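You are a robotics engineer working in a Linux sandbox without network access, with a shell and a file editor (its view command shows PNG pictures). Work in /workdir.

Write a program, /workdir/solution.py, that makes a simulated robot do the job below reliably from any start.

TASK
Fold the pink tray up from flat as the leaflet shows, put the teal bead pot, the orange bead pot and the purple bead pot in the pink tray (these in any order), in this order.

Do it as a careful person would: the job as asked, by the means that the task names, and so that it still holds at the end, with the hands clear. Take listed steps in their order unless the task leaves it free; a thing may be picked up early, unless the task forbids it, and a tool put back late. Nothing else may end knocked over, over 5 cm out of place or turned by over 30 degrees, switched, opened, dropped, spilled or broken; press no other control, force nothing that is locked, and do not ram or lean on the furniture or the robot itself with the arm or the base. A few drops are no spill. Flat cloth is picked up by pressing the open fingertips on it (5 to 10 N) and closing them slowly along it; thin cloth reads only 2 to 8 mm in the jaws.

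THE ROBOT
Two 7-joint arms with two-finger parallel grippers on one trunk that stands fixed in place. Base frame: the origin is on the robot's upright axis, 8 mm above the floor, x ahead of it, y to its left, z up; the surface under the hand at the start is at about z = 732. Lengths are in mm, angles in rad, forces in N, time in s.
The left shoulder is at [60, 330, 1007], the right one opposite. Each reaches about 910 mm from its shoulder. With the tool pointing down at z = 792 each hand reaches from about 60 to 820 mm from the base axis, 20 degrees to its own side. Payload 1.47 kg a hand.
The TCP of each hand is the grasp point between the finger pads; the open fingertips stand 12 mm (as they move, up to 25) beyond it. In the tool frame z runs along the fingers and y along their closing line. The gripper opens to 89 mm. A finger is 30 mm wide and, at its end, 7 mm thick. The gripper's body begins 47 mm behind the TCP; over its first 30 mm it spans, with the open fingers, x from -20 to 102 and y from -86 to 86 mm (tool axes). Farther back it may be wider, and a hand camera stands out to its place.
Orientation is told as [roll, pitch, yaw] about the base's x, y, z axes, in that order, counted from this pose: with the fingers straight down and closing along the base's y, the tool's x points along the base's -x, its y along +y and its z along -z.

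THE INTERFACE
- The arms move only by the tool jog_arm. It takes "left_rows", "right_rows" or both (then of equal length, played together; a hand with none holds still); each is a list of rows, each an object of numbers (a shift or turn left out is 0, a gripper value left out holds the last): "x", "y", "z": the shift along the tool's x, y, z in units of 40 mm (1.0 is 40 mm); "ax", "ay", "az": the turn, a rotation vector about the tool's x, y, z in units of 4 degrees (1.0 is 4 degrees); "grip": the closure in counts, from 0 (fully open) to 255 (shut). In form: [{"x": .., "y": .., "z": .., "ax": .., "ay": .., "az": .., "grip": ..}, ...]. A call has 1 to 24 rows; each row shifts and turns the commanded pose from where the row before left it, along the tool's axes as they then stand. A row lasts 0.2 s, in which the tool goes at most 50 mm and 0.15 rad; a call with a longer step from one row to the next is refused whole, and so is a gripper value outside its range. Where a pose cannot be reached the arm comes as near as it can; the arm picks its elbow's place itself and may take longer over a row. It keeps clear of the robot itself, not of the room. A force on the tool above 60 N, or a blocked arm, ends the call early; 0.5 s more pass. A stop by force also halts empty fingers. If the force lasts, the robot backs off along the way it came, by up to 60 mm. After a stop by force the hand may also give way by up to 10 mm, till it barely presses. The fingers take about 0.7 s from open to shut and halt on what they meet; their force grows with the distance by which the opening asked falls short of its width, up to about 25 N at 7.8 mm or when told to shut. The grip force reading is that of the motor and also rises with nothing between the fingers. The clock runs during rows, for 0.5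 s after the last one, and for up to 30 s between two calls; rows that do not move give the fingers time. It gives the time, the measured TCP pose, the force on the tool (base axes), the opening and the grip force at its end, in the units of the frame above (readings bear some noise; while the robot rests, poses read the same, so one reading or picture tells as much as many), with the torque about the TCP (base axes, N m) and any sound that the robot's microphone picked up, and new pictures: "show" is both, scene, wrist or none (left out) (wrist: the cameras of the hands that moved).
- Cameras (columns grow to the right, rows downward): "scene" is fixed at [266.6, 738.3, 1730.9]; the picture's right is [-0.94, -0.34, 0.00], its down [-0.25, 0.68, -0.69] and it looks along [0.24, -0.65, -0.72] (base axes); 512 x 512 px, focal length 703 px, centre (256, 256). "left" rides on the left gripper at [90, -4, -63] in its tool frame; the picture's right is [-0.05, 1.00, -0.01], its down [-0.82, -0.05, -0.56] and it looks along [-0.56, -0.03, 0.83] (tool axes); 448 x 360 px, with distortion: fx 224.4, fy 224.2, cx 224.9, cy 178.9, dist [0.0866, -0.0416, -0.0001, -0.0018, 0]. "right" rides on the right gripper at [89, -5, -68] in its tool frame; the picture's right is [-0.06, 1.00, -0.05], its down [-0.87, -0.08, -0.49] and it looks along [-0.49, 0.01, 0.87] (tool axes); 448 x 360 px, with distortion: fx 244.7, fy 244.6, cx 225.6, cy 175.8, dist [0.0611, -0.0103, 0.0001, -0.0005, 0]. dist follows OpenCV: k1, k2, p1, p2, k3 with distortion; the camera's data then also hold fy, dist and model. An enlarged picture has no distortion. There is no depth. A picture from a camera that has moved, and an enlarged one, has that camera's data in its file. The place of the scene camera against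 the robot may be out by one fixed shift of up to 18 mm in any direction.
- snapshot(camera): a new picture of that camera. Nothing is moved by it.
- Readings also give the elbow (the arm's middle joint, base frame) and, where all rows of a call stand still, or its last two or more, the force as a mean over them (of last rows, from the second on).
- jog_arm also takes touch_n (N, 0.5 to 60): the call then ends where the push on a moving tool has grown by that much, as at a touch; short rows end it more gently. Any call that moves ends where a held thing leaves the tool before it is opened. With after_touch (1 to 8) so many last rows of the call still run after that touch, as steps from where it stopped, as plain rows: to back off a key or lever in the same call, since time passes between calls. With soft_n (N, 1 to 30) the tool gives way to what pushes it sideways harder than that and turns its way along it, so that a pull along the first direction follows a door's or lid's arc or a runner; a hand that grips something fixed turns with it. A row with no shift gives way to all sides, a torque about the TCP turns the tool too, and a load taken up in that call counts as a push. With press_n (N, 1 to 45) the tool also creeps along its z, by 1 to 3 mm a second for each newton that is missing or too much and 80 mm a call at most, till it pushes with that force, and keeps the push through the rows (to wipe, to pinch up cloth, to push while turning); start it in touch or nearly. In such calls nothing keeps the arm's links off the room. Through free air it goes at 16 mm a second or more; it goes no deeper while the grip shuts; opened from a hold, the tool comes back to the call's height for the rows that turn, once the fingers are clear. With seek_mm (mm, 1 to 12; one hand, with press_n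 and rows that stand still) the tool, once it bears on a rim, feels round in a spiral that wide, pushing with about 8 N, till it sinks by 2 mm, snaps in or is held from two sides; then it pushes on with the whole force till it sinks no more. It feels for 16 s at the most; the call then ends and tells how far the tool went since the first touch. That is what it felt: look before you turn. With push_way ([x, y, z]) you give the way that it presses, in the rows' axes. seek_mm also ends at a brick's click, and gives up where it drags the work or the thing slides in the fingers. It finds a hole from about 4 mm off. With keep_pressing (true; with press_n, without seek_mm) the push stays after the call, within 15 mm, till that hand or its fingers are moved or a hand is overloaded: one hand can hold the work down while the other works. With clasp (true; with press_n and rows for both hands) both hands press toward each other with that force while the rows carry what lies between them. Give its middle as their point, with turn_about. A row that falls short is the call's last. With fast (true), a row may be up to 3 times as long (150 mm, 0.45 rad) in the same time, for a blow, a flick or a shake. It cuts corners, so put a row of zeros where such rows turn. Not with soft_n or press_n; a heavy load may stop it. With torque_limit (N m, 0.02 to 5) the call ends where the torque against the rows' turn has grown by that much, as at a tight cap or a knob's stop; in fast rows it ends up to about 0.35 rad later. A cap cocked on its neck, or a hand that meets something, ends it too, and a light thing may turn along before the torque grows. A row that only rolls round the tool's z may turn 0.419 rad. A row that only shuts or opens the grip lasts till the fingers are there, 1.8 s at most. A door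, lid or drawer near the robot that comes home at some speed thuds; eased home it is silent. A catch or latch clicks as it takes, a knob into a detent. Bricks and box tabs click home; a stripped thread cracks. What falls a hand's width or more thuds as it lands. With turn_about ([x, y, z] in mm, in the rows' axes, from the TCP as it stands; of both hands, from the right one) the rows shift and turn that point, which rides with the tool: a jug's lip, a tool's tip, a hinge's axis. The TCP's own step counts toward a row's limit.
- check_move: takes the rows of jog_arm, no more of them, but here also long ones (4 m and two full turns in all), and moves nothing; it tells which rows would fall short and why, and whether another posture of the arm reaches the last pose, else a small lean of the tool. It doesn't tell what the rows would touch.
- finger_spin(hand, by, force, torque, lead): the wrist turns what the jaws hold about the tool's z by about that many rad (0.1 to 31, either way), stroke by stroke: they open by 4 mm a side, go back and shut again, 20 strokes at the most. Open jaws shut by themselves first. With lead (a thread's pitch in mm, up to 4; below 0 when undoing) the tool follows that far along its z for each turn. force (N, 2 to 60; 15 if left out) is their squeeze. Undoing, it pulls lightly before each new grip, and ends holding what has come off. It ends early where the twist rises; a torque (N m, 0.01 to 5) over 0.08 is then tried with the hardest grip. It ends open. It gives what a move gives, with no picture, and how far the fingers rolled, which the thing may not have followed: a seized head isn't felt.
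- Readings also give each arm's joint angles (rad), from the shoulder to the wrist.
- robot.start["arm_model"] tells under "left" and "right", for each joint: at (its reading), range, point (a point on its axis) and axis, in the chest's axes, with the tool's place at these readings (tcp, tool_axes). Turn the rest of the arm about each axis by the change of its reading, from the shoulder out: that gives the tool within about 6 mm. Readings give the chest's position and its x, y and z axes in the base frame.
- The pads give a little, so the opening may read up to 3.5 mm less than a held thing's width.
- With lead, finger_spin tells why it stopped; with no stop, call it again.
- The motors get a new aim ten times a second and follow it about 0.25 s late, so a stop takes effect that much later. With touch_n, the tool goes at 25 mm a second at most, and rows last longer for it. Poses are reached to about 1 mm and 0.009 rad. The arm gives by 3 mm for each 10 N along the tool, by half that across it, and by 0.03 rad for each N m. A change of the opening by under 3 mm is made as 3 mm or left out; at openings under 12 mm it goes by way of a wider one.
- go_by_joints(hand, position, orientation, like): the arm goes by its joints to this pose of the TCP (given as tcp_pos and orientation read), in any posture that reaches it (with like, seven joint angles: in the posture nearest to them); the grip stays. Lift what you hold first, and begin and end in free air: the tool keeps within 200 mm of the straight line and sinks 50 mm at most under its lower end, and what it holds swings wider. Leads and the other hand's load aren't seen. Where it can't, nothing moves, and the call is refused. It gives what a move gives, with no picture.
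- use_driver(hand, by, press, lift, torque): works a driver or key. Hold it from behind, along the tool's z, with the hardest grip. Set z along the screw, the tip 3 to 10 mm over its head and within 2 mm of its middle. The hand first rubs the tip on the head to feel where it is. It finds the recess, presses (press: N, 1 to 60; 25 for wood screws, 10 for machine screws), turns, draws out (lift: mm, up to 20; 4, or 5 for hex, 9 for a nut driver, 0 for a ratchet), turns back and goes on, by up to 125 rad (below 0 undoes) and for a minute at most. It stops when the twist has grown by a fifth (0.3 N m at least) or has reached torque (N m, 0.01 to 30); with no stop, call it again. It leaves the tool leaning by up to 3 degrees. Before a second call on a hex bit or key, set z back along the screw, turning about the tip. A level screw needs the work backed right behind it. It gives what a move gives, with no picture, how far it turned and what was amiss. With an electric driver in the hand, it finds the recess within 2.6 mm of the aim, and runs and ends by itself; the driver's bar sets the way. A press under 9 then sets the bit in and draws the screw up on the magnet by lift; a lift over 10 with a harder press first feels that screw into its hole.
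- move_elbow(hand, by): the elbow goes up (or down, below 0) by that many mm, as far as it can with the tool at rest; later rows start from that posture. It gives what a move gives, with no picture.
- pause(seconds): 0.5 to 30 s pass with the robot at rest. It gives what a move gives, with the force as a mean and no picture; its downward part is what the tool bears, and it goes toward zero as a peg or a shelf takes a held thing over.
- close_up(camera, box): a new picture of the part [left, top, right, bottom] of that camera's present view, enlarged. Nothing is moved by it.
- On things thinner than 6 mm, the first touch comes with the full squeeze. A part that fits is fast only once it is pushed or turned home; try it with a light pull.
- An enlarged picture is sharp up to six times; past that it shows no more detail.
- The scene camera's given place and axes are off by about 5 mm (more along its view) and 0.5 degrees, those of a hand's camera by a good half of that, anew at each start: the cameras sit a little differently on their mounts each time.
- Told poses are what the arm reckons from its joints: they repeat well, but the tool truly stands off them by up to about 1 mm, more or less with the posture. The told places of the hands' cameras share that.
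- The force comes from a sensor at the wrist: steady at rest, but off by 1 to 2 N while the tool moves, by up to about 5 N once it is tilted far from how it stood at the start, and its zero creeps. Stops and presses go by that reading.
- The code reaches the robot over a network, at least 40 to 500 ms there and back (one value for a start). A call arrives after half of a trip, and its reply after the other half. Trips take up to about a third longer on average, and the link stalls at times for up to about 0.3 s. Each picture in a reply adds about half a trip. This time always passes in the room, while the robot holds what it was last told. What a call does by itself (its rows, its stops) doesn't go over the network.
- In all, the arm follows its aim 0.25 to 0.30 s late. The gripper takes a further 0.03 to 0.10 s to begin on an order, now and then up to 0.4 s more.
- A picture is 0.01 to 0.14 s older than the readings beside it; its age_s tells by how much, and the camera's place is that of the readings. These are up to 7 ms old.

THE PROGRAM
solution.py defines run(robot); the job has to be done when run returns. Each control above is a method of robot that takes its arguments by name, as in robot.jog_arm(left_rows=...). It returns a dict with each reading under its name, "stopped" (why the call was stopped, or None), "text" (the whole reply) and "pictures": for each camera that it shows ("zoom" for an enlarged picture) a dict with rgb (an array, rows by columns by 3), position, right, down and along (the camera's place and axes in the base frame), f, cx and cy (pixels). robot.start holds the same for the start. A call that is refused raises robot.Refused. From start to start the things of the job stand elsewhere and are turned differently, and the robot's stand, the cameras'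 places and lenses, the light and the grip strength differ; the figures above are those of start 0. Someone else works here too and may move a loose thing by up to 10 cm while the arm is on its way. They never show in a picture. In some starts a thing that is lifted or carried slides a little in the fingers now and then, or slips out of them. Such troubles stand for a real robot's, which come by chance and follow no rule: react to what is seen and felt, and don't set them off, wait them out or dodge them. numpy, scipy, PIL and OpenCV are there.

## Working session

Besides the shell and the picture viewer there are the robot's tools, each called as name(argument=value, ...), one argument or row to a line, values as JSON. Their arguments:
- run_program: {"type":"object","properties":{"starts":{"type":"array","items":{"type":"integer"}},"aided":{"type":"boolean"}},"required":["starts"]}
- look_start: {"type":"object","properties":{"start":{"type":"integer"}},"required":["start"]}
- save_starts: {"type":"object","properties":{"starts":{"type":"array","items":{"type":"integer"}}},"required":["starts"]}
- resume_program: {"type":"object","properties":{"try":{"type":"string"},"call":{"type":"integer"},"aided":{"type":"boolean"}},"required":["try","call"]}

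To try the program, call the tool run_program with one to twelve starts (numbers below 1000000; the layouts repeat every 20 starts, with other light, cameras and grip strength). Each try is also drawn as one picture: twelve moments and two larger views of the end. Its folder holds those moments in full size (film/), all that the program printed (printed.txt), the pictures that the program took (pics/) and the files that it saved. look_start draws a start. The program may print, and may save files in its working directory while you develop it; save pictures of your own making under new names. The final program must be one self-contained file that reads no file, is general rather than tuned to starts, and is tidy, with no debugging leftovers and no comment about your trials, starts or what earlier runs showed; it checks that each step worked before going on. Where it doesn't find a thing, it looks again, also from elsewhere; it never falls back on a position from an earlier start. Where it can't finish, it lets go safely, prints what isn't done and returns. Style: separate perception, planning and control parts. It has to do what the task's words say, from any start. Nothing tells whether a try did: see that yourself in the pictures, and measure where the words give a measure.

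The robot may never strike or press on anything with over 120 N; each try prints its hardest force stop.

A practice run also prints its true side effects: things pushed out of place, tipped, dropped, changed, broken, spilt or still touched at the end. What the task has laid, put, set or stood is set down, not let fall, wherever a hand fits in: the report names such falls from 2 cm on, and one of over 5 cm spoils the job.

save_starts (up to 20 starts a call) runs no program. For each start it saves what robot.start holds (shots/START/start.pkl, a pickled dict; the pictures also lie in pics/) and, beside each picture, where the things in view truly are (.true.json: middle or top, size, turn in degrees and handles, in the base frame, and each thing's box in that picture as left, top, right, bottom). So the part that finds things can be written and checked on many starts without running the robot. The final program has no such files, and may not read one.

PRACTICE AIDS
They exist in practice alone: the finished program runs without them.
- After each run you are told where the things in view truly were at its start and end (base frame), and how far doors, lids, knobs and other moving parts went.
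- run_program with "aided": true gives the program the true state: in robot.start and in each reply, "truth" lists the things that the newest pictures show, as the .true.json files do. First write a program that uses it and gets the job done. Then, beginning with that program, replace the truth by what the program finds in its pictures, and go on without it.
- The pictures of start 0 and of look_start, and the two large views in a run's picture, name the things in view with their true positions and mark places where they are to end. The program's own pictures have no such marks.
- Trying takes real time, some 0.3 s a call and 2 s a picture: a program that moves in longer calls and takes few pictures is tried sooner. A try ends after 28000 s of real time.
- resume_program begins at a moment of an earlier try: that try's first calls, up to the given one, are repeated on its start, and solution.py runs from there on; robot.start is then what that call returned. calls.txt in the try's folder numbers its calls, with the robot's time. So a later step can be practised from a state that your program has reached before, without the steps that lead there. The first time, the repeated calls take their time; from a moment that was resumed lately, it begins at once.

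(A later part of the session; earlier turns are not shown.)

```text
truly, parts that move: pink tray right wall top turns from 90 (shut) to 0 (open) degrees: -0 at the start, -0 to 94.8 on the way, 88.9 at the end; pink tray right outer wall turns from 90 (shut) to 0 (open) degrees: 0 at the start, 0 to 90.5 on the way, 89.4 at the end; pink tray right inner wall turns from 90 (shut) to 0 (open) degrees: -0 at the start, -0 to 102.8 on the way, 91.6 at the end; pink tray right back ear turns from 90 (shut) to 0 (open) degrees: -0 at the start, -0.2 to 120.2 on the way, 89.5 at the end; pink tray right front ear turns from 90 (shut) to 0 (open) degrees: -0 at the start, -0.3 to 119.3 on the way, 89.5 at the end; pink tray back wall turns from 90 (shut) to 0 (open) degrees: -0 at the start, -0 to 135.5 on the way, 90.7 at the end; pink tray front wall turns from 90 (shut) to 0 (open) degrees: -0 at the start, -0 to 136 on the way, 89.3 at the end; pink tray left outer wall turns from 90 (shut) to 0 (open) degrees: 0 at the start, 0 to 90.5 on the way, 89.5 at the end
The tray is folded and the three pots are in it.

start 2263: the program ran to its end; ended at 713 s after 375 calls; force stops 0; side effects: none; picture: runs/111_start2263/film.png
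truly, at the start (base frame, mm): pink tray middle [485.0, 143.0, 744.0], turned -62.0 degrees; bead pot middle [470.0, -168.0, 774.0], turned 100.0 degrees; pink tray inside top [489.0, 145.0, 745.0], turned -62.0 degrees; bead pot middle [539.0, -216.0, 774.0], turned -63.0 degrees; bead pot middle [612.0, -247.0, 774.0], turned -69.0 degrees; pot board middle [535.0, -203.0, 749.0], turned -125.0 degrees; pink tray front wall middle [413.0, 105.0, 744.0], turned to -0.0 degrees (shut 90.0, open 0.0); pink tray right front ear middle [471.0, 1.0, 744.0], turned to -0.0 degrees (shut 90.0, open 0.0); pink tray right outer wall middle [541.0, 38.0, 744.0], turned to 0.0 degrees (shut 90.0, open 0.0); pink tray back wall middle [557.0, 182.0, 744.0], turned to -0.0 degrees (shut 90.0, open 0.0); pink tray left front ear middle [359.0, 211.0, 744.0], turned to -0.0 degrees (shut 90.0, open 0.0); pink tray left outer wall middle [430.0, 248.0, 744.0], turned to 0.0 degrees (shut 90.0, open 0.0); pink tray right wall top middle [553.0, 16.0, 744.0], turned to -0.0 degrees (shut 90.0, open 0.0); pink tray left wall top middle [418.0, 271.0, 744.0], turned to -0.0 degrees (shut 90.0, open 0.0); pink tray right inner wall middle [565.0, -6.0, 744.0], turned to -0.0 degrees (shut 90.0, open 0.0); pink tray right back ear middle [612.0, 76.0, 744.0], turned to 0.0 degrees (shut 90.0, open 0.0)
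truly, at the end (base frame, mm): pink tray middle [472.0, 145.0, 744.0], turned -86.0 degrees; bead pot middle [468.0, 199.0, 764.0], turned 104.0 degrees; pink tray inside top [476.0, 146.0, 745.0], turned -86.0 degrees; bead pot middle [472.0, 146.0, 764.0], turned -74.0 degrees; bead pot middle [477.0, 92.0, 764.0], turned -65.0 degrees; pink tray right wall top middle [478.0, 52.0, 791.0], turned to 88.2 degrees (shut 90.0, open 0.0); pink tray left wall top middle [466.0, 239.0, 791.0], turned to 87.7 degrees (shut 90.0, open 0.0); pink tray right outer wall middle [478.0, 49.0, 768.0], turned to 89.5 degrees (shut 90.0, open 0.0); pink tray left outer wall middle [466.0, 241.0, 768.0], turned to 89.5 degrees (shut 90.0, open 0.0); pink tray right inner wall middle [478.0, 54.0, 768.0], turned to 92.4 degrees (shut 90.0, open 0.0); pink tray left inner wall middle [466.0, 237.0, 768.0], turned to 92.8 degrees (shut 90.0, open 0.0); pink tray right back ear middle [511.0, 54.0, 766.0], turned to 89.5 degrees (shut 90.0, open 0.0); pink tray right front ear middle [445.0, 50.0, 766.0], turned to 89.5 degrees (shut 90.0, open 0.0); pink tray left front ear middle [433.0, 237.0, 766.0], turned to 89.5 degrees (shut 90.0, open 0.0); pink tray left back ear middle [500.0, 241.0, 766.0], turned to 89.5 degrees (shut 90.0, open 0.0); pink tray front wall middle [414.0, 142.0, 767.0], turned to 90.4 degrees (shut 90.0, open 0.0)
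truly, parts that move: pink tray front wall turns from 90 (shut) to 0 (open) degrees: -0 at the start, -0 to 135.5 on the way, 90.4 at the end; pink tray right front ear turns from 90 (shut) to 0 (open) degrees: -0 at the start, -0.1 to 122.1 on the way, 89.5 at the end; pink tray right outer wall turns from 90 (shut) to 0 (open) degrees: 0 at the start, 0 to 90.6 on the way, 89.5 at the end; pink tray back wall turns from 90 (shut) to 0 (open) degrees: -0 at the start, -0 to 136.5 on the way, 89.3 at the end; pink tray left front ear turns from 90 (shut) to 0 (open) degrees: -0 at the start, -0.1 to 119.1 on the way, 89.5 at the end; pink tray left outer wall turns from 90 (shut) to 0 (open) degrees: 0 at the start, 0 to 90.6 on the way, 89.5 at the end; pink tray right wall top turns from 90 (shut) to 0 (open) degrees: -0 at the start, -0 to 96.6 on the way, 88.2 at the end; pink tray left wall top turns from 90 (shut) to 0 (open) degrees: -0 at the start, -0 to 100.1 on the way, 87.7 at the end
The tray is folded and the three pots are in it.

start 2284: the program ran to its end; ended at 684 s after 383 calls; force stops 0; side effects: none; picture: runs/111_start2284/film.png
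truly, at the start (base frame, mm): pink tray middle [485.0, 154.0, 743.0], turned -90.0 degrees; bead pot middle [376.0, -142.0, 773.0], turned -54.0 degrees; pink tray inside top [489.0, 154.0, 744.0], turned -90.0 degrees; bead pot middle [452.0, -140.0, 773.0], turned -89.0 degrees; bead pot middle [544.0, -145.0, 773.0], turned -119.0 degrees; pot board middle [456.0, -133.0, 748.0], turned -90.0 degrees; pink tray left front ear middle [404.0, 273.0, 743.0], turned to -0.0 degrees (shut 90.0, open 0.0); pink tray front wall middle [403.0, 154.0, 743.0], turned to -0.0 degrees (shut 90.0, open 0.0); pink tray left outer wall middle [484.0, 273.0, 743.0], turned to 0.0 degrees (shut 90.0, open 0.0); pink tray left wall top middle [484.0, 298.0, 743.0], turned to -0.0 degrees (shut 90.0, open 0.0); pink tray left inner wall middle [484.0, 323.0, 743.0], turned to -0.0 degrees (shut 90.0, open 0.0); pink tray left back ear middle [564.0, 273.0, 743.0], turned to 0.0 degrees (shut 90.0, open 0.0); pink tray back wall middle [566.0, 154.0, 743.0], turned to -0.0 degrees (shut 90.0, open 0.0); pink tray right inner wall middle [485.0, -15.0, 743.0], turned to -0.0 degrees (shut 90.0, open 0.0); pink tray right front ear middle [405.0, 35.0, 743.0], turned to -0.0 degrees (shut 90.0, open 0.0); pink tray right outer wall middle [485.0, 35.0, 743.0], turned to 0.0 degrees (shut 90.0, open 0.0)
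truly, at the end (base frame, mm): pink tray middle [446.0, 162.0, 743.0], turned -90.0 degrees; bead pot middle [446.0, 161.0, 763.0], turned -53.0 degrees; pink tray inside top [450.0, 163.0, 744.0], turned -90.0 degrees; bead pot middle [445.0, 217.0, 763.0], turned 2.0 degrees; bead pot middle [446.0, 106.0, 763.0], turned -118.0 degrees; pink tray left wall top middle [446.0, 256.0, 790.0], turned to 87.8 degrees (shut 90.0, open 0.0); pink tray right wall top middle [447.0, 69.0, 789.0], turned to 88.6 degrees (shut 90.0, open 0.0); pink tray left outer wall middle [446.0, 259.0, 767.0], turned to 89.5 degrees (shut 90.0, open 0.0); pink tray left inner wall middle [446.0, 254.0, 767.0], turned to 92.7 degrees (shut 90.0, open 0.0); pink tray right outer wall middle [447.0, 66.0, 767.0], turned to 89.5 degrees (shut 90.0, open 0.0); pink tray right inner wall middle [447.0, 71.0, 767.0], turned to 92.0 degrees (shut 90.0, open 0.0); pink tray left back ear middle [479.0, 256.0, 765.0], turned to 89.5 degrees (shut 90.0, open 0.0); pink tray left front ear middle [413.0, 256.0, 765.0], turned to 89.5 degrees (shut 90.0, open 0.0); pink tray right back ear middle [480.0, 69.0, 765.0], turned to 89.5 degrees (shut 90.0, open 0.0); pink tray right front ear middle [414.0, 69.0, 765.0], turned to 89.5 degrees (shut 90.0, open 0.0); pink tray back wall middle [505.0, 163.0, 766.0], turned to 89.2 degrees (shut 90.0, open 0.0)
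truly, parts that move: pink tray left front ear turns from 90 (shut) to 0 (open) degrees: -0 at the start, -0.3 to 118.1 on the way, 89.5 at the end; pink tray front wall turns from 90 (shut) to 0 (open) degrees: -0 at the start, -0 to 135.5 on the way, 90.7 at the end; pink tray left outer wall turns from 90 (shut) to 0 (open) degrees: 0 at the start, 0 to 90.6 on the way, 89.5 at the end; pink tray left wall top turns from 90 (shut) to 0 (open) degrees: -0 at the start, -0 to 103.5 on the way, 87.8 at the end; pink tray left inner wall turns from 90 (shut) to 0 (open) degrees: -0 at the start, -0 to 106 on the way, 92.7 at the end; pink tray left back ear turns from 90 (shut) to 0 (open) degrees: 0 at the start, -0.3 to 120.4 on the way, 89.5 at the end; pink tray back wall turns from 90 (shut) to 0 (open) degrees: -0 at the start, -0 to 136.1 on the way, 89.2 at the end; pink tray right inner wall turns from 90 (shut) to 0 (open) degrees: -0 at the start, -0 to 105.3 on the way, 92 at the end
The tray is folded and the three pots are in it.

start 2305: the program ran to its end; ended at 651 s after 376 calls; force stops 0; side effects: none; picture: runs/111_start2305/film.png
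truly, at the start (base frame, mm): pink tray middle [431.0, 145.0, 750.0], turned -62.0 degrees; bead pot middle [317.0, -108.0, 778.0], turned -174.0 degrees; pink tray inside top [434.0, 147.0, 751.0], turned -62.0 degrees; bead pot middle [363.0, -156.0, 778.0], turned -101.0 degrees; bead pot middle [436.0, -188.0, 778.0], turned 134.0 degrees; pot board middle [371.0, -149.0, 755.0], turned -127.0 degrees; pink tray back wall middle [502.0, 184.0, 750.0], turned to -0.0 degrees (shut 90.0, open 0.0); pink tray front wall middle [359.0, 106.0, 750.0], turned to -0.0 degrees (shut 90.0, open 0.0); pink tray right outer wall middle [487.0, 40.0, 750.0], turned to 0.0 degrees (shut 90.0, open 0.0); pink tray left outer wall middle [374.0, 250.0, 750.0], turned to 0.0 degrees (shut 90.0, open 0.0); pink tray right back ear middle [557.0, 78.0, 750.0], turned to -0.0 degrees (shut 90.0, open 0.0); pink tray right wall top middle [499.0, 18.0, 750.0], turned to -0.0 degrees (shut 90.0, open 0.0); pink tray right front ear middle [416.0, 2.0, 750.0], turned to -0.0 degrees (shut 90.0, open 0.0); pink tray left back ear middle [445.0, 287.0, 750.0], turned to 0.0 degrees (shut 90.0, open 0.0); pink tray left wall top middle [362.0, 272.0, 750.0], turned to -0.0 degrees (shut 90.0, open 0.0); pink tray left front ear middle [304.0, 212.0, 750.0], turned to -0.0 degrees (shut 90.0, open 0.0)
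truly, at the end (base frame, mm): pink tray middle [426.0, 183.0, 750.0], turned -90.0 degrees; bead pot middle [427.0, 236.0, 768.0], turned 171.0 degrees; pink tray inside top [430.0, 183.0, 751.0], turned -90.0 degrees; bead pot middle [426.0, 182.0, 768.0], turned -116.0 degrees; bead pot middle [427.0, 128.0, 768.0], turned 134.0 degrees; pink tray right wall top middle [426.0, 89.0, 796.0], turned to 88.3 degrees (shut 90.0, open 0.0); pink tray left wall top middle [426.0, 277.0, 796.0], turned to 87.7 degrees (shut 90.0, open 0.0); pink tray right outer wall middle [426.0, 87.0, 773.0], turned to 89.5 degrees (shut 90.0, open 0.0); pink tray right inner wall middle [426.0, 91.0, 773.0], turned to 92.2 degrees (shut 90.0, open 0.0); pink tray left outer wall middle [426.0, 279.0, 773.0], turned to 89.5 degrees (shut 90.0, open 0.0); pink tray left inner wall middle [426.0, 274.0, 774.0], turned to 92.7 degrees (shut 90.0, open 0.0); pink tray right back ear middle [460.0, 89.0, 772.0], turned to 89.5 degrees (shut 90.0, open 0.0); pink tray right front ear middle [393.0, 89.0, 771.0], turned to 89.5 degrees (shut 90.0, open 0.0); pink tray left back ear middle [459.0, 277.0, 772.0], turned to 89.5 degrees (shut 90.0, open 0.0); pink tray left front ear middle [393.0, 276.0, 771.0], turned to 89.5 degrees (shut 90.0, open 0.0); pink tray front wall middle [368.0, 183.0, 773.0], turned to 90.7 degrees (shut 90.0, open 0.0)
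truly, parts that move: pink tray back wall turns from 90 (shut) to 0 (open) degrees: -0 at the start, -0 to 136.1 on the way, 89.3 at the end; pink tray front wall turns from 90 (shut) to 0 (open) degrees: -0 at the start, -0 to 135.8 on the way, 90.7 at the end; pink tray right outer wall turns from 90 (shut) to 0 (open) degrees: 0 at the start, 0 to 90.5 on the way, 89.5 at the end; pink tray left outer wall turns from 90 (shut) to 0 (open) degrees: 0 at the start, 0 to 90.6 on the way, 89.5 at the end; pink tray right back ear turns from 90 (shut) to 0 (open) degrees: -0 at the start, -0.3 to 120.2 on the way, 89.5 at the end; pink tray right wall top turns from 90 (shut) to 0 (open) degrees: -0 at the start, -0 to 98.1 on the way, 88.3 at the end; pink tray right front ear turns from 90 (shut) to 0 (open) degrees: -0 at the start, -0.1 to 119.6 on the way, 89.5 at the end; pink tray left back ear turns from 90 (shut) to 0 (open) degrees: 0 at the start, -0.3 to 120.7 on the way, 89.5 at the end
The tray is folded and the three pots are in it.

start 2326: the program ran to its end; ended at 783 s after 432 calls; force stops 0; side effects: none; picture: runs/111_start2326/film.png
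truly, at the start (base frame, mm): pink tray middle [644.0, 171.0, 742.0], turned 69.0 degrees; bead pot middle [469.0, -139.0, 770.0], turned 138.0 degrees; pink tray inside top [640.0, 173.0, 743.0], turned 69.0 degrees; bead pot middle [465.0, -204.0, 770.0], turned 91.0 degrees; bead pot middle [451.0, -295.0, 770.0], turned 28.0 degrees; bottle of distilled water middle [664.0, -415.0, 837.0], turned 72.0 degrees; pot board middle [465.0, -213.0, 747.0], turned 177.0 degrees; glue bottle middle [428.0, -429.0, 829.0], turned -115.0 degrees; pink tray left inner wall middle [584.0, 13.0, 742.0], turned to -0.0 degrees (shut 90.0, open 0.0); wire jig plate middle [836.0, -312.0, 749.0], turned -101.0 degrees; pink tray back wall middle [567.0, 200.0, 742.0], turned to -0.0 degrees (shut 90.0, open 0.0); pink tray left back ear middle [527.0, 88.0, 742.0], turned to 0.0 degrees (shut 90.0, open 0.0); pink tray left wall top middle [593.0, 36.0, 742.0], turned to -0.0 degrees (shut 90.0, open 0.0); pink tray left front ear middle [677.0, 32.0, 742.0], turned to -0.0 degrees (shut 90.0, open 0.0); pink tray left outer wall middle [602.0, 60.0, 742.0], turned to 0.0 degrees (shut 90.0, open 0.0); pink tray right back ear middle [611.0, 311.0, 742.0], turned to -0.0 degrees (shut 90.0, open 0.0)
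truly, at the end (base frame, mm): pink tray middle [500.0, 132.0, 742.0], turned 89.0 degrees; bead pot middle [501.0, 185.0, 761.0], turned 141.0 degrees; pink tray inside top [496.0, 132.0, 743.0], turned 89.0 degrees; bead pot middle [501.0, 130.0, 761.0], turned 93.0 degrees; bead pot middle [497.0, 77.0, 761.0], turned 26.0 degrees; pink tray right wall top middle [503.0, 226.0, 788.0], turned to 87.9 degrees (shut 90.0, open 0.0); pink tray left wall top middle [498.0, 38.0, 788.0], turned to 88.2 degrees (shut 90.0, open 0.0); pink tray right outer wall middle [503.0, 228.0, 765.0], turned to 89.4 degrees (shut 90.0, open 0.0); pink tray left outer wall middle [498.0, 36.0, 765.0], turned to 89.4 degrees (shut 90.0, open 0.0); pink tray right inner wall middle [503.0, 223.0, 766.0], turned to 92.6 degrees (shut 90.0, open 0.0); pink tray left inner wall middle [498.0, 40.0, 766.0], turned to 92.3 degrees (shut 90.0, open 0.0); pink tray left back ear middle [465.0, 39.0, 764.0], turned to 89.5 degrees (shut 90.0, open 0.0); pink tray right back ear middle [470.0, 226.0, 764.0], turned to 89.5 degrees (shut 90.0, open 0.0); pink tray right front ear middle [536.0, 225.0, 764.0], turned to 89.5 degrees (shut 90.0, open 0.0); pink tray left front ear middle [531.0, 37.0, 764.0], turned to 89.5 degrees (shut 90.0, open 0.0); pink tray back wall middle [442.0, 133.0, 765.0], turned to 89.8 degrees (shut 90.0, open 0.0)
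truly, parts that move: pink tray left inner wall turns from 90 (shut) to 0 (open) degrees: -0 at the start, -0 to 105.3 on the way, 92.3 at the end; pink tray back wall turns from 90 (shut) to 0 (open) degrees: -0 at the start, -0 to 135.4 on the way, 89.8 at the end; pink tray left back ear turns from 90 (shut) to 0 (open) degrees: 0 at the start, -0.1 to 117.5 on the way, 89.5 at the end; pink tray left wall top turns from 90 (shut) to 0 (open) degrees: -0 at the start, -0 to 97.4 on the way, 88.2 at the end; pink tray left front ear turns from 90 (shut) to 0 (open) degrees: -0 at the start, -0.2 to 118 on the way, 89.5 at the end; pink tray left outer wall turns from 90 (shut) to 0 (open) degrees: 0 at the start, 0 to 90.5 on the way, 89.4 at the end; pink tray right back ear turns from 90 (shut) to 0 (open) degrees: -0 at the start, -0.1 to 120.8 on the way, 89.5 at the end; pink tray right outer wall turns from 90 (shut) to 0 (open) degrees: 0 at the start, 0 to 90.5 on the way, 89.4 at the end
The tray is folded and the three pots are in it.

start 2347: the program ran to its end; ended at 664 s after 375 calls; force stops 0; side effects: none; picture: runs/111_start2347/film.png
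truly, at the start (base frame, mm): pink tray middle [585.0, 99.0, 736.0], turned -87.0 degrees; bead pot middle [564.0, -162.0, 766.0], turned 33.0 degrees; pink tray inside top [589.0, 99.0, 737.0], turned -87.0 degrees; bead pot middle [589.0, -242.0, 766.0], turned 52.0 degrees; bead pot middle [583.0, -318.0, 766.0], turned 118.0 degrees; pink tray front wall middle [504.0, 94.0, 736.0], turned to -0.0 degrees (shut 90.0, open 0.0); pink tray left front ear middle [499.0, 213.0, 736.0], turned to -0.0 degrees (shut 90.0, open 0.0); bottle of distilled water middle [474.0, -459.0, 831.0], turned -75.0 degrees; pink tray right front ear middle [512.0, -24.0, 736.0], turned to -0.0 degrees (shut 90.0, open 0.0); pink tray left outer wall middle [579.0, 217.0, 736.0], turned to 0.0 degrees (shut 90.0, open 0.0); pink tray left wall top middle [577.0, 243.0, 736.0], turned to -0.0 degrees (shut 90.0, open 0.0); pink tray left inner wall middle [576.0, 268.0, 736.0], turned to -0.0 degrees (shut 90.0, open 0.0); pink tray right outer wall middle [592.0, -20.0, 736.0], turned to 0.0 degrees (shut 90.0, open 0.0); pink tray back wall middle [667.0, 103.0, 736.0], turned to -0.0 degrees (shut 90.0, open 0.0); pink tray right wall top middle [593.0, -45.0, 736.0], turned to -0.0 degrees (shut 90.0, open 0.0); pot board middle [583.0, -239.0, 742.0], turned -171.0 degrees
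truly, at the end (base frame, mm): pink tray middle [490.0, 130.0, 736.0], turned -88.0 degrees; bead pot middle [486.0, 184.0, 756.0], turned 35.0 degrees; pink tray inside top [494.0, 130.0, 737.0], turned -88.0 degrees; bead pot middle [490.0, 131.0, 756.0], turned 54.0 degrees; bead pot middle [491.0, 77.0, 756.0], turned 120.0 degrees; pink tray left wall top middle [486.0, 224.0, 783.0], turned to 87.8 degrees (shut 90.0, open 0.0); pink tray right wall top middle [494.0, 37.0, 782.0], turned to 88.3 degrees (shut 90.0, open 0.0); pink tray left outer wall middle [486.0, 226.0, 760.0], turned to 89.5 degrees (shut 90.0, open 0.0); pink tray right outer wall middle [494.0, 34.0, 760.0], turned to 89.5 degrees (shut 90.0, open 0.0); pink tray left inner wall middle [486.0, 222.0, 760.0], turned to 92.7 degrees (shut 90.0, open 0.0); pink tray right inner wall middle [493.0, 39.0, 760.0], turned to 92.3 degrees (shut 90.0, open 0.0); pink tray left back ear middle [519.0, 225.0, 758.0], turned to 89.5 degrees (shut 90.0, open 0.0); pink tray left front ear middle [453.0, 222.0, 758.0], turned to 89.5 degrees (shut 90.0, open 0.0); pink tray right back ear middle [527.0, 38.0, 758.0], turned to 89.5 degrees (shut 90.0, open 0.0); pink tray right front ear middle [461.0, 35.0, 758.0], turned to 89.5 degrees (shut 90.0, open 0.0); pink tray front wall middle [431.0, 128.0, 759.0], turned to 90.4 degrees (shut 90.0, open 0.0)
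truly, parts that move: pink tray front wall turns from 90 (shut) to 0 (open) degrees: -0 at the start, -0 to 135.3 on the way, 90.4 at the end; pink tray left front ear turns from 90 (shut) to 0 (open) degrees: -0 at the start, -0.2 to 120.7 on the way, 89.5 at the end; pink tray right front ear turns from 90 (shut) to 0 (open) degrees: -0 at the start, -0.1 to 118.8 on the way, 89.5 at the end; pink tray left outer wall turns from 90 (shut) to 0 (open) degrees: 0 at the start, 0 to 90.6 on the way, 89.5 at the end; pink tray left wall top turns from 90 (shut) to 0 (open) degrees: -0 at the start, -0 to 102.8 on the way, 87.8 at the end; pink tray left inner wall turns from 90 (shut) to 0 (open) degrees: -0 at the start, -0 to 106.1 on the way, 92.7 at the end; pink tray right outer wall turns from 90 (shut) to 0 (open) degrees: 0 at the start, 0 to 90.5 on the way, 89.5 at the end; pink tray back wall turns from 90 (shut) to 0 (open) degrees: -0 at the start, -0 to 136.1 on the way, 89.2 at the end
The tray is folded and the three pots are in it.

start 2368: the program ran to its end; ended at 608 s after 374 calls; force stops 0; side effects: none; picture: runs/111_start2368/film.png
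truly, at the start (base frame, mm): pink tray middle [440.0, 89.0, 743.0], turned -105.0 degrees; bead pot middle [417.0, -173.0, 773.0], turned -101.0 degrees; pink tray inside top [444.0, 88.0, 744.0], turned -105.0 degrees; bead pot middle [421.0, -240.0, 773.0], turned -143.0 degrees; bead pot middle [405.0, -318.0, 773.0], turned 119.0 degrees; pot board middle [409.0, -246.0, 749.0], turned -179.0 degrees; pink tray right inner wall middle [397.0, -74.0, 743.0], turned to -0.0 degrees (shut 90.0, open 0.0); pink tray right wall top middle [403.0, -50.0, 743.0], turned to -0.0 degrees (shut 90.0, open 0.0); pink tray front wall middle [361.0, 110.0, 743.0], turned to -0.0 degrees (shut 90.0, open 0.0); pink tray right front ear middle [332.0, -5.0, 743.0], turned to -0.0 degrees (shut 90.0, open 0.0); pink tray right outer wall middle [409.0, -26.0, 743.0], turned to 0.0 degrees (shut 90.0, open 0.0); pink tray back wall middle [519.0, 68.0, 743.0], turned to -0.0 degrees (shut 90.0, open 0.0); pink tray right back ear middle [487.0, -46.0, 743.0], turned to -0.0 degrees (shut 90.0, open 0.0); pink tray left front ear middle [393.0, 225.0, 743.0], turned to -0.0 degrees (shut 90.0, open 0.0); pink tray left outer wall middle [471.0, 204.0, 743.0], turned to 0.0 degrees (shut 90.0, open 0.0); pink tray left wall top middle [477.0, 229.0, 743.0], turned to -0.0 degrees (shut 90.0, open 0.0)
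truly, at the end (base frame, mm): pink tray middle [419.0, 124.0, 743.0], turned -91.0 degrees; bead pot middle [420.0, 179.0, 763.0], turned -101.0 degrees; pink tray inside top [423.0, 124.0, 744.0], turned -91.0 degrees; bead pot middle [418.0, 124.0, 763.0], turned -144.0 degrees; bead pot middle [418.0, 71.0, 763.0], turned 118.0 degrees; pink tray right wall top middle [417.0, 30.0, 790.0], turned to 88.1 degrees (shut 90.0, open 0.0); pink tray left wall top middle [420.0, 218.0, 790.0], turned to 88.1 degrees (shut 90.0, open 0.0); pink tray right outer wall middle [417.0, 28.0, 767.0], turned to 89.4 degrees (shut 90.0, open 0.0); pink tray right inner wall middle [417.0, 32.0, 767.0], turned to 92.5 degrees (shut 90.0, open 0.0); pink tray left outer wall middle [420.0, 220.0, 767.0], turned to 89.4 degrees (shut 90.0, open 0.0); pink tray left inner wall middle [420.0, 215.0, 767.0], turned to 92.4 degrees (shut 90.0, open 0.0); pink tray right front ear middle [384.0, 31.0, 765.0], turned to 89.5 degrees (shut 90.0, open 0.0); pink tray right back ear middle [451.0, 30.0, 765.0], turned to 89.5 degrees (shut 90.0, open 0.0); pink tray left back ear middle [453.0, 217.0, 765.0], turned to 89.5 degrees (shut 90.0, open 0.0); pink tray left front ear middle [386.0, 218.0, 765.0], turned to 89.5 degrees (shut 90.0, open 0.0); pink tray front wall middle [360.0, 125.0, 767.0], turned to 89.3 degrees (shut 90.0, open 0.0)
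truly, parts that move: pink tray right inner wall turns from 90 (shut) to 0 (open) degrees: -0 at the start, -0 to 106.6 on the way, 92.5 at the end; pink tray right wall top turns from 90 (shut) to 0 (open) degrees: -0 at the start, -0 to 99.9 on the way, 88.1 at the end; pink tray front wall turns from 90 (shut) to 0 (open) degrees: -0 at the start, -0 to 135.4 on the way, 89.3 at the end; pink tray right front ear turns from 90 (shut) to 0 (open) degrees: -0 at the start, -0.1 to 123 on the way, 89.5 at the end; pink tray right outer wall turns from 90 (shut) to 0 (open) degrees: 0 at the start, 0 to 90.5 on the way, 89.4 at the end; pink tray back wall turns from 90 (shut) to 0 (open) degrees: -0 at the start, -0 to 136 on the way, 89.3 at the end; pink tray right back ear turns from 90 (shut) to 0 (open) degrees: -0 at the start, -0.2 to 120 on the way, 89.5 at the end; pink tray left front ear turns from 90 (shut) to 0 (open) degrees: -0 at the start, -0.2 to 120.2 on the way, 89.5 at the end
The tray is folded and the three pots are in it.

start 2389: the program ran to its end; ended at 679 s after 370 calls; force stops 0; side effects: none; picture: runs/111_start2389/film.png
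truly, at the start (base frame, mm): pink tray middle [508.0, 134.0, 739.0], turned -77.0 degrees; bead pot middle [568.0, -211.0, 768.0], turned 92.0 degrees; pink tray inside top [512.0, 135.0, 740.0], turned -77.0 degrees; bead pot middle [532.0, -283.0, 768.0], turned -56.0 degrees; bead pot middle [501.0, -345.0, 768.0], turned -178.0 degrees; pink tray front wall middle [428.0, 115.0, 739.0], turned to -0.0 degrees (shut 90.0, open 0.0); pink tray right front ear middle [457.0, 0.0, 739.0], turned to -0.0 degrees (shut 90.0, open 0.0); pink tray right outer wall middle [535.0, 18.0, 739.0], turned to 0.0 degrees (shut 90.0, open 0.0); pink tray right wall top middle [541.0, -7.0, 739.0], turned to -0.0 degrees (shut 90.0, open 0.0); pink tray left front ear middle [402.0, 231.0, 739.0], turned to -0.0 degrees (shut 90.0, open 0.0); pink tray back wall middle [587.0, 153.0, 739.0], turned to -0.0 degrees (shut 90.0, open 0.0); pink tray left outer wall middle [480.0, 249.0, 739.0], turned to 0.0 degrees (shut 90.0, open 0.0); pot board middle [542.0, -273.0, 743.0], turned 155.0 degrees; pink tray right inner wall middle [547.0, -31.0, 739.0], turned to -0.0 degrees (shut 90.0, open 0.0); pink tray right back ear middle [613.0, 37.0, 739.0], turned to -0.0 degrees (shut 90.0, open 0.0); pink tray left wall top middle [474.0, 274.0, 739.0], turned to -0.0 degrees (shut 90.0, open 0.0)
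truly, at the end (base frame, mm): pink tray middle [474.0, 93.0, 739.0], turned -88.0 degrees; bead pot middle [473.0, 147.0, 759.0], turned 94.0 degrees; pink tray inside top [478.0, 94.0, 740.0], turned -88.0 degrees; bead pot middle [472.0, 93.0, 759.0], turned -55.0 degrees; bead pot middle [477.0, 38.0, 759.0], turned -176.0 degrees; pink tray right wall top middle [476.0, 0.0, 785.0], turned to 88.2 degrees (shut 90.0, open 0.0); pink tray left wall top middle [471.0, 187.0, 785.0], turned to 87.7 degrees (shut 90.0, open 0.0); pink tray right outer wall middle [477.0, -3.0, 762.0], turned to 89.4 degrees (shut 90.0, open 0.0); pink tray left outer wall middle [471.0, 189.0, 762.0], turned to 89.4 degrees (shut 90.0, open 0.0); pink tray right inner wall middle [476.0, 2.0, 762.0], turned to 92.4 degrees (shut 90.0, open 0.0); pink tray left inner wall middle [471.0, 185.0, 762.0], turned to 92.8 degrees (shut 90.0, open 0.0); pink tray right front ear middle [443.0, -1.0, 761.0], turned to 89.5 degrees (shut 90.0, open 0.0); pink tray right back ear middle [510.0, 1.0, 761.0], turned to 89.5 degrees (shut 90.0, open 0.0); pink tray left front ear middle [437.0, 186.0, 761.0], turned to 89.5 degrees (shut 90.0, open 0.0); pink tray left back ear middle [504.0, 188.0, 761.0], turned to 89.5 degrees (shut 90.0, open 0.0); pink tray front wall middle [415.0, 92.0, 762.0], turned to 89.3 degrees (shut 90.0, open 0.0)
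truly, parts that move: pink tray front wall turns from 90 (shut) to 0 (open) degrees: -0 at the start, -0 to 135.6 on the way, 89.3 at the end; pink tray right front ear turns from 90 (shut) to 0 (open) degrees: -0 at the start, -0 to 118.4 on the way, 89.5 at the end; pink tray right outer wall turns from 90 (shut) to 0 (open) degrees: 0 at the start, 0 to 90.5 on the way, 89.4 at the end; pink tray right wall top turns from 90 (shut) to 0 (open) degrees: -0 at the start, -0 to 100.8 on the way, 88.2 at the end; pink tray left front ear turns from 90 (shut) to 0 (open) degrees: -0 at the start, -0.1 to 121 on the way, 89.5 at the end; pink tray back wall turns from 90 (shut) to 0 (open) degrees: -0 at the start, -0 to 136.5 on the way, 89.3 at the end; pink tray left outer wall turns from 90 (shut) to 0 (open) degrees: 0 at the start, 0 to 90.6 on the way, 89.4 at the end; pink tray right inner wall turns from 90 (shut) to 0 (open) degrees: -0 at the start, -0 to 105.8 on the way, 92.4 at the end
The tray is folded and the three pots are in it.
```

```bash
cd /workdir; md5sum solution.py; for d in runs/111_*; do echo "$d: $(cat $d/printed.txt | head -3)"; done
```

```text
2abb18f576cada2820782f81d8e2b8c6  solution.py
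runs/111_start2200: The tray is folded and the three pots are in it.
runs/111_start2221: The tray is folded and the three pots are in it.
runs/111_start2242: The tray is folded and the three pots are in it.
runs/111_start2263: The tray is folded and the three pots are in it.
runs/111_start2284: The tray is folded and the three pots are in it.
runs/111_start2305: The tray is folded and the three pots are in it.
runs/111_start2326: The tray is folded and the three pots are in it.
runs/111_start2347: The tray is folded and the three pots are in it.
runs/111_start2368: The tray is folded and the three pots are in it.
runs/111_start2389: The tray is folded and the three pots are in it.
```

View /workdir/runs/111_start2221/film.png

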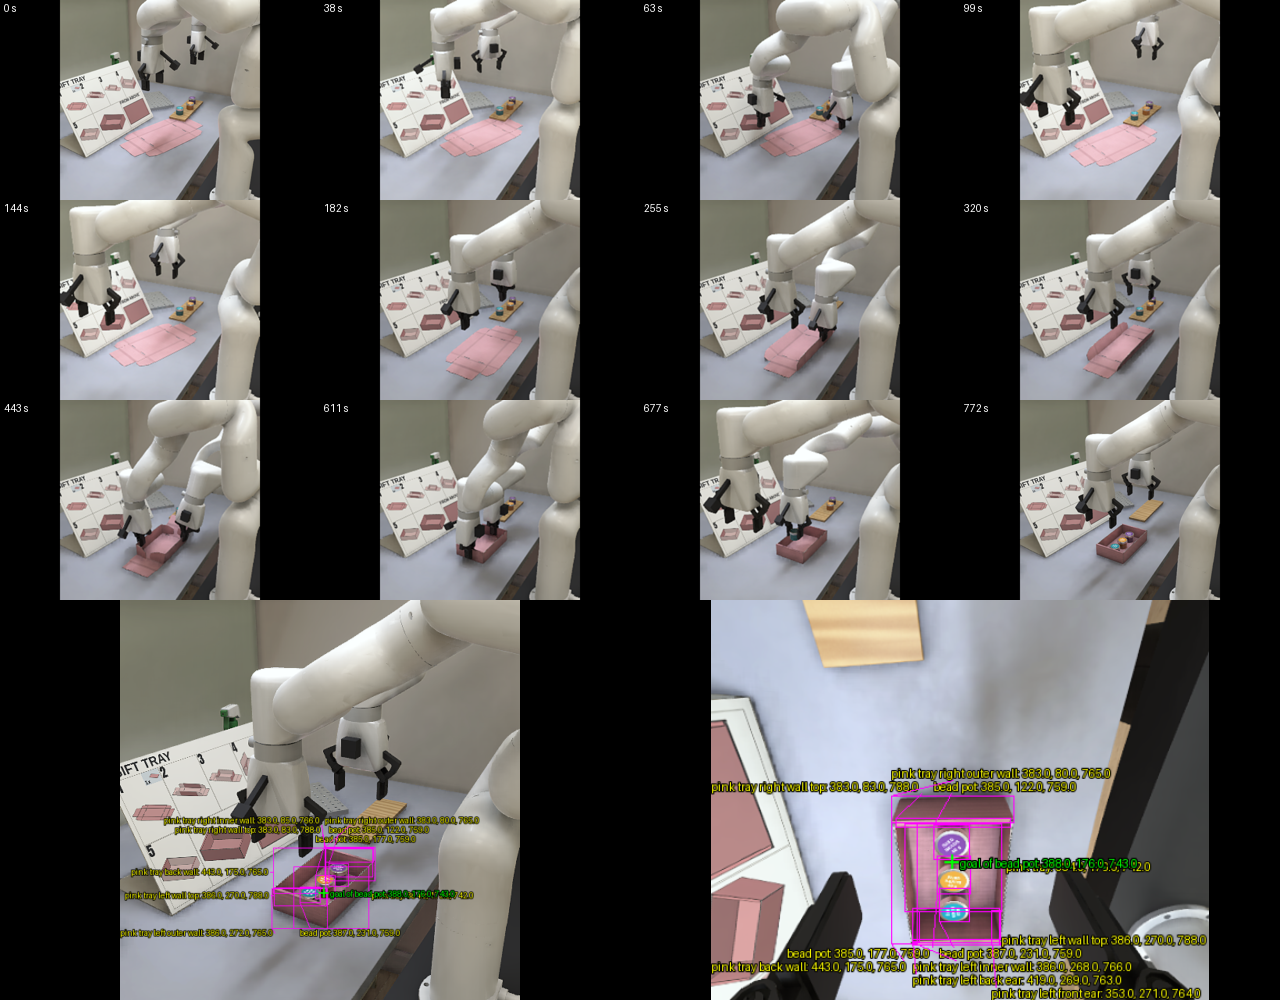

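```bash
cd /workdir && cmp solution.py dev/solution_110.py && echo same; grep -n -i -E "truth|pickle|open\(|debug|todo|trial|start [0-9]|SPY|imwrite|sleep" solution.py; grep -n "^import\|^from\|^# [A-Z]" solution.py
```

```text
same
7:import re
8:from collections import namedtuple
9:from contextlib import suppress
10:from itertools import product
12:import cv2
13:import numpy as np
14:from scipy import ndimage
15:from scipy.optimize import minimize
16:from scipy.spatial.transform import Rotation
17:from scipy.stats import theilslopes
20:# Geometry
110:# Perception
515:# Rings of a pot's surface: radius, height over its middle, width, and facing down (-1), out (0) or up (1)
578:# Planning: poses and paths of the hands
1063:# Control
```

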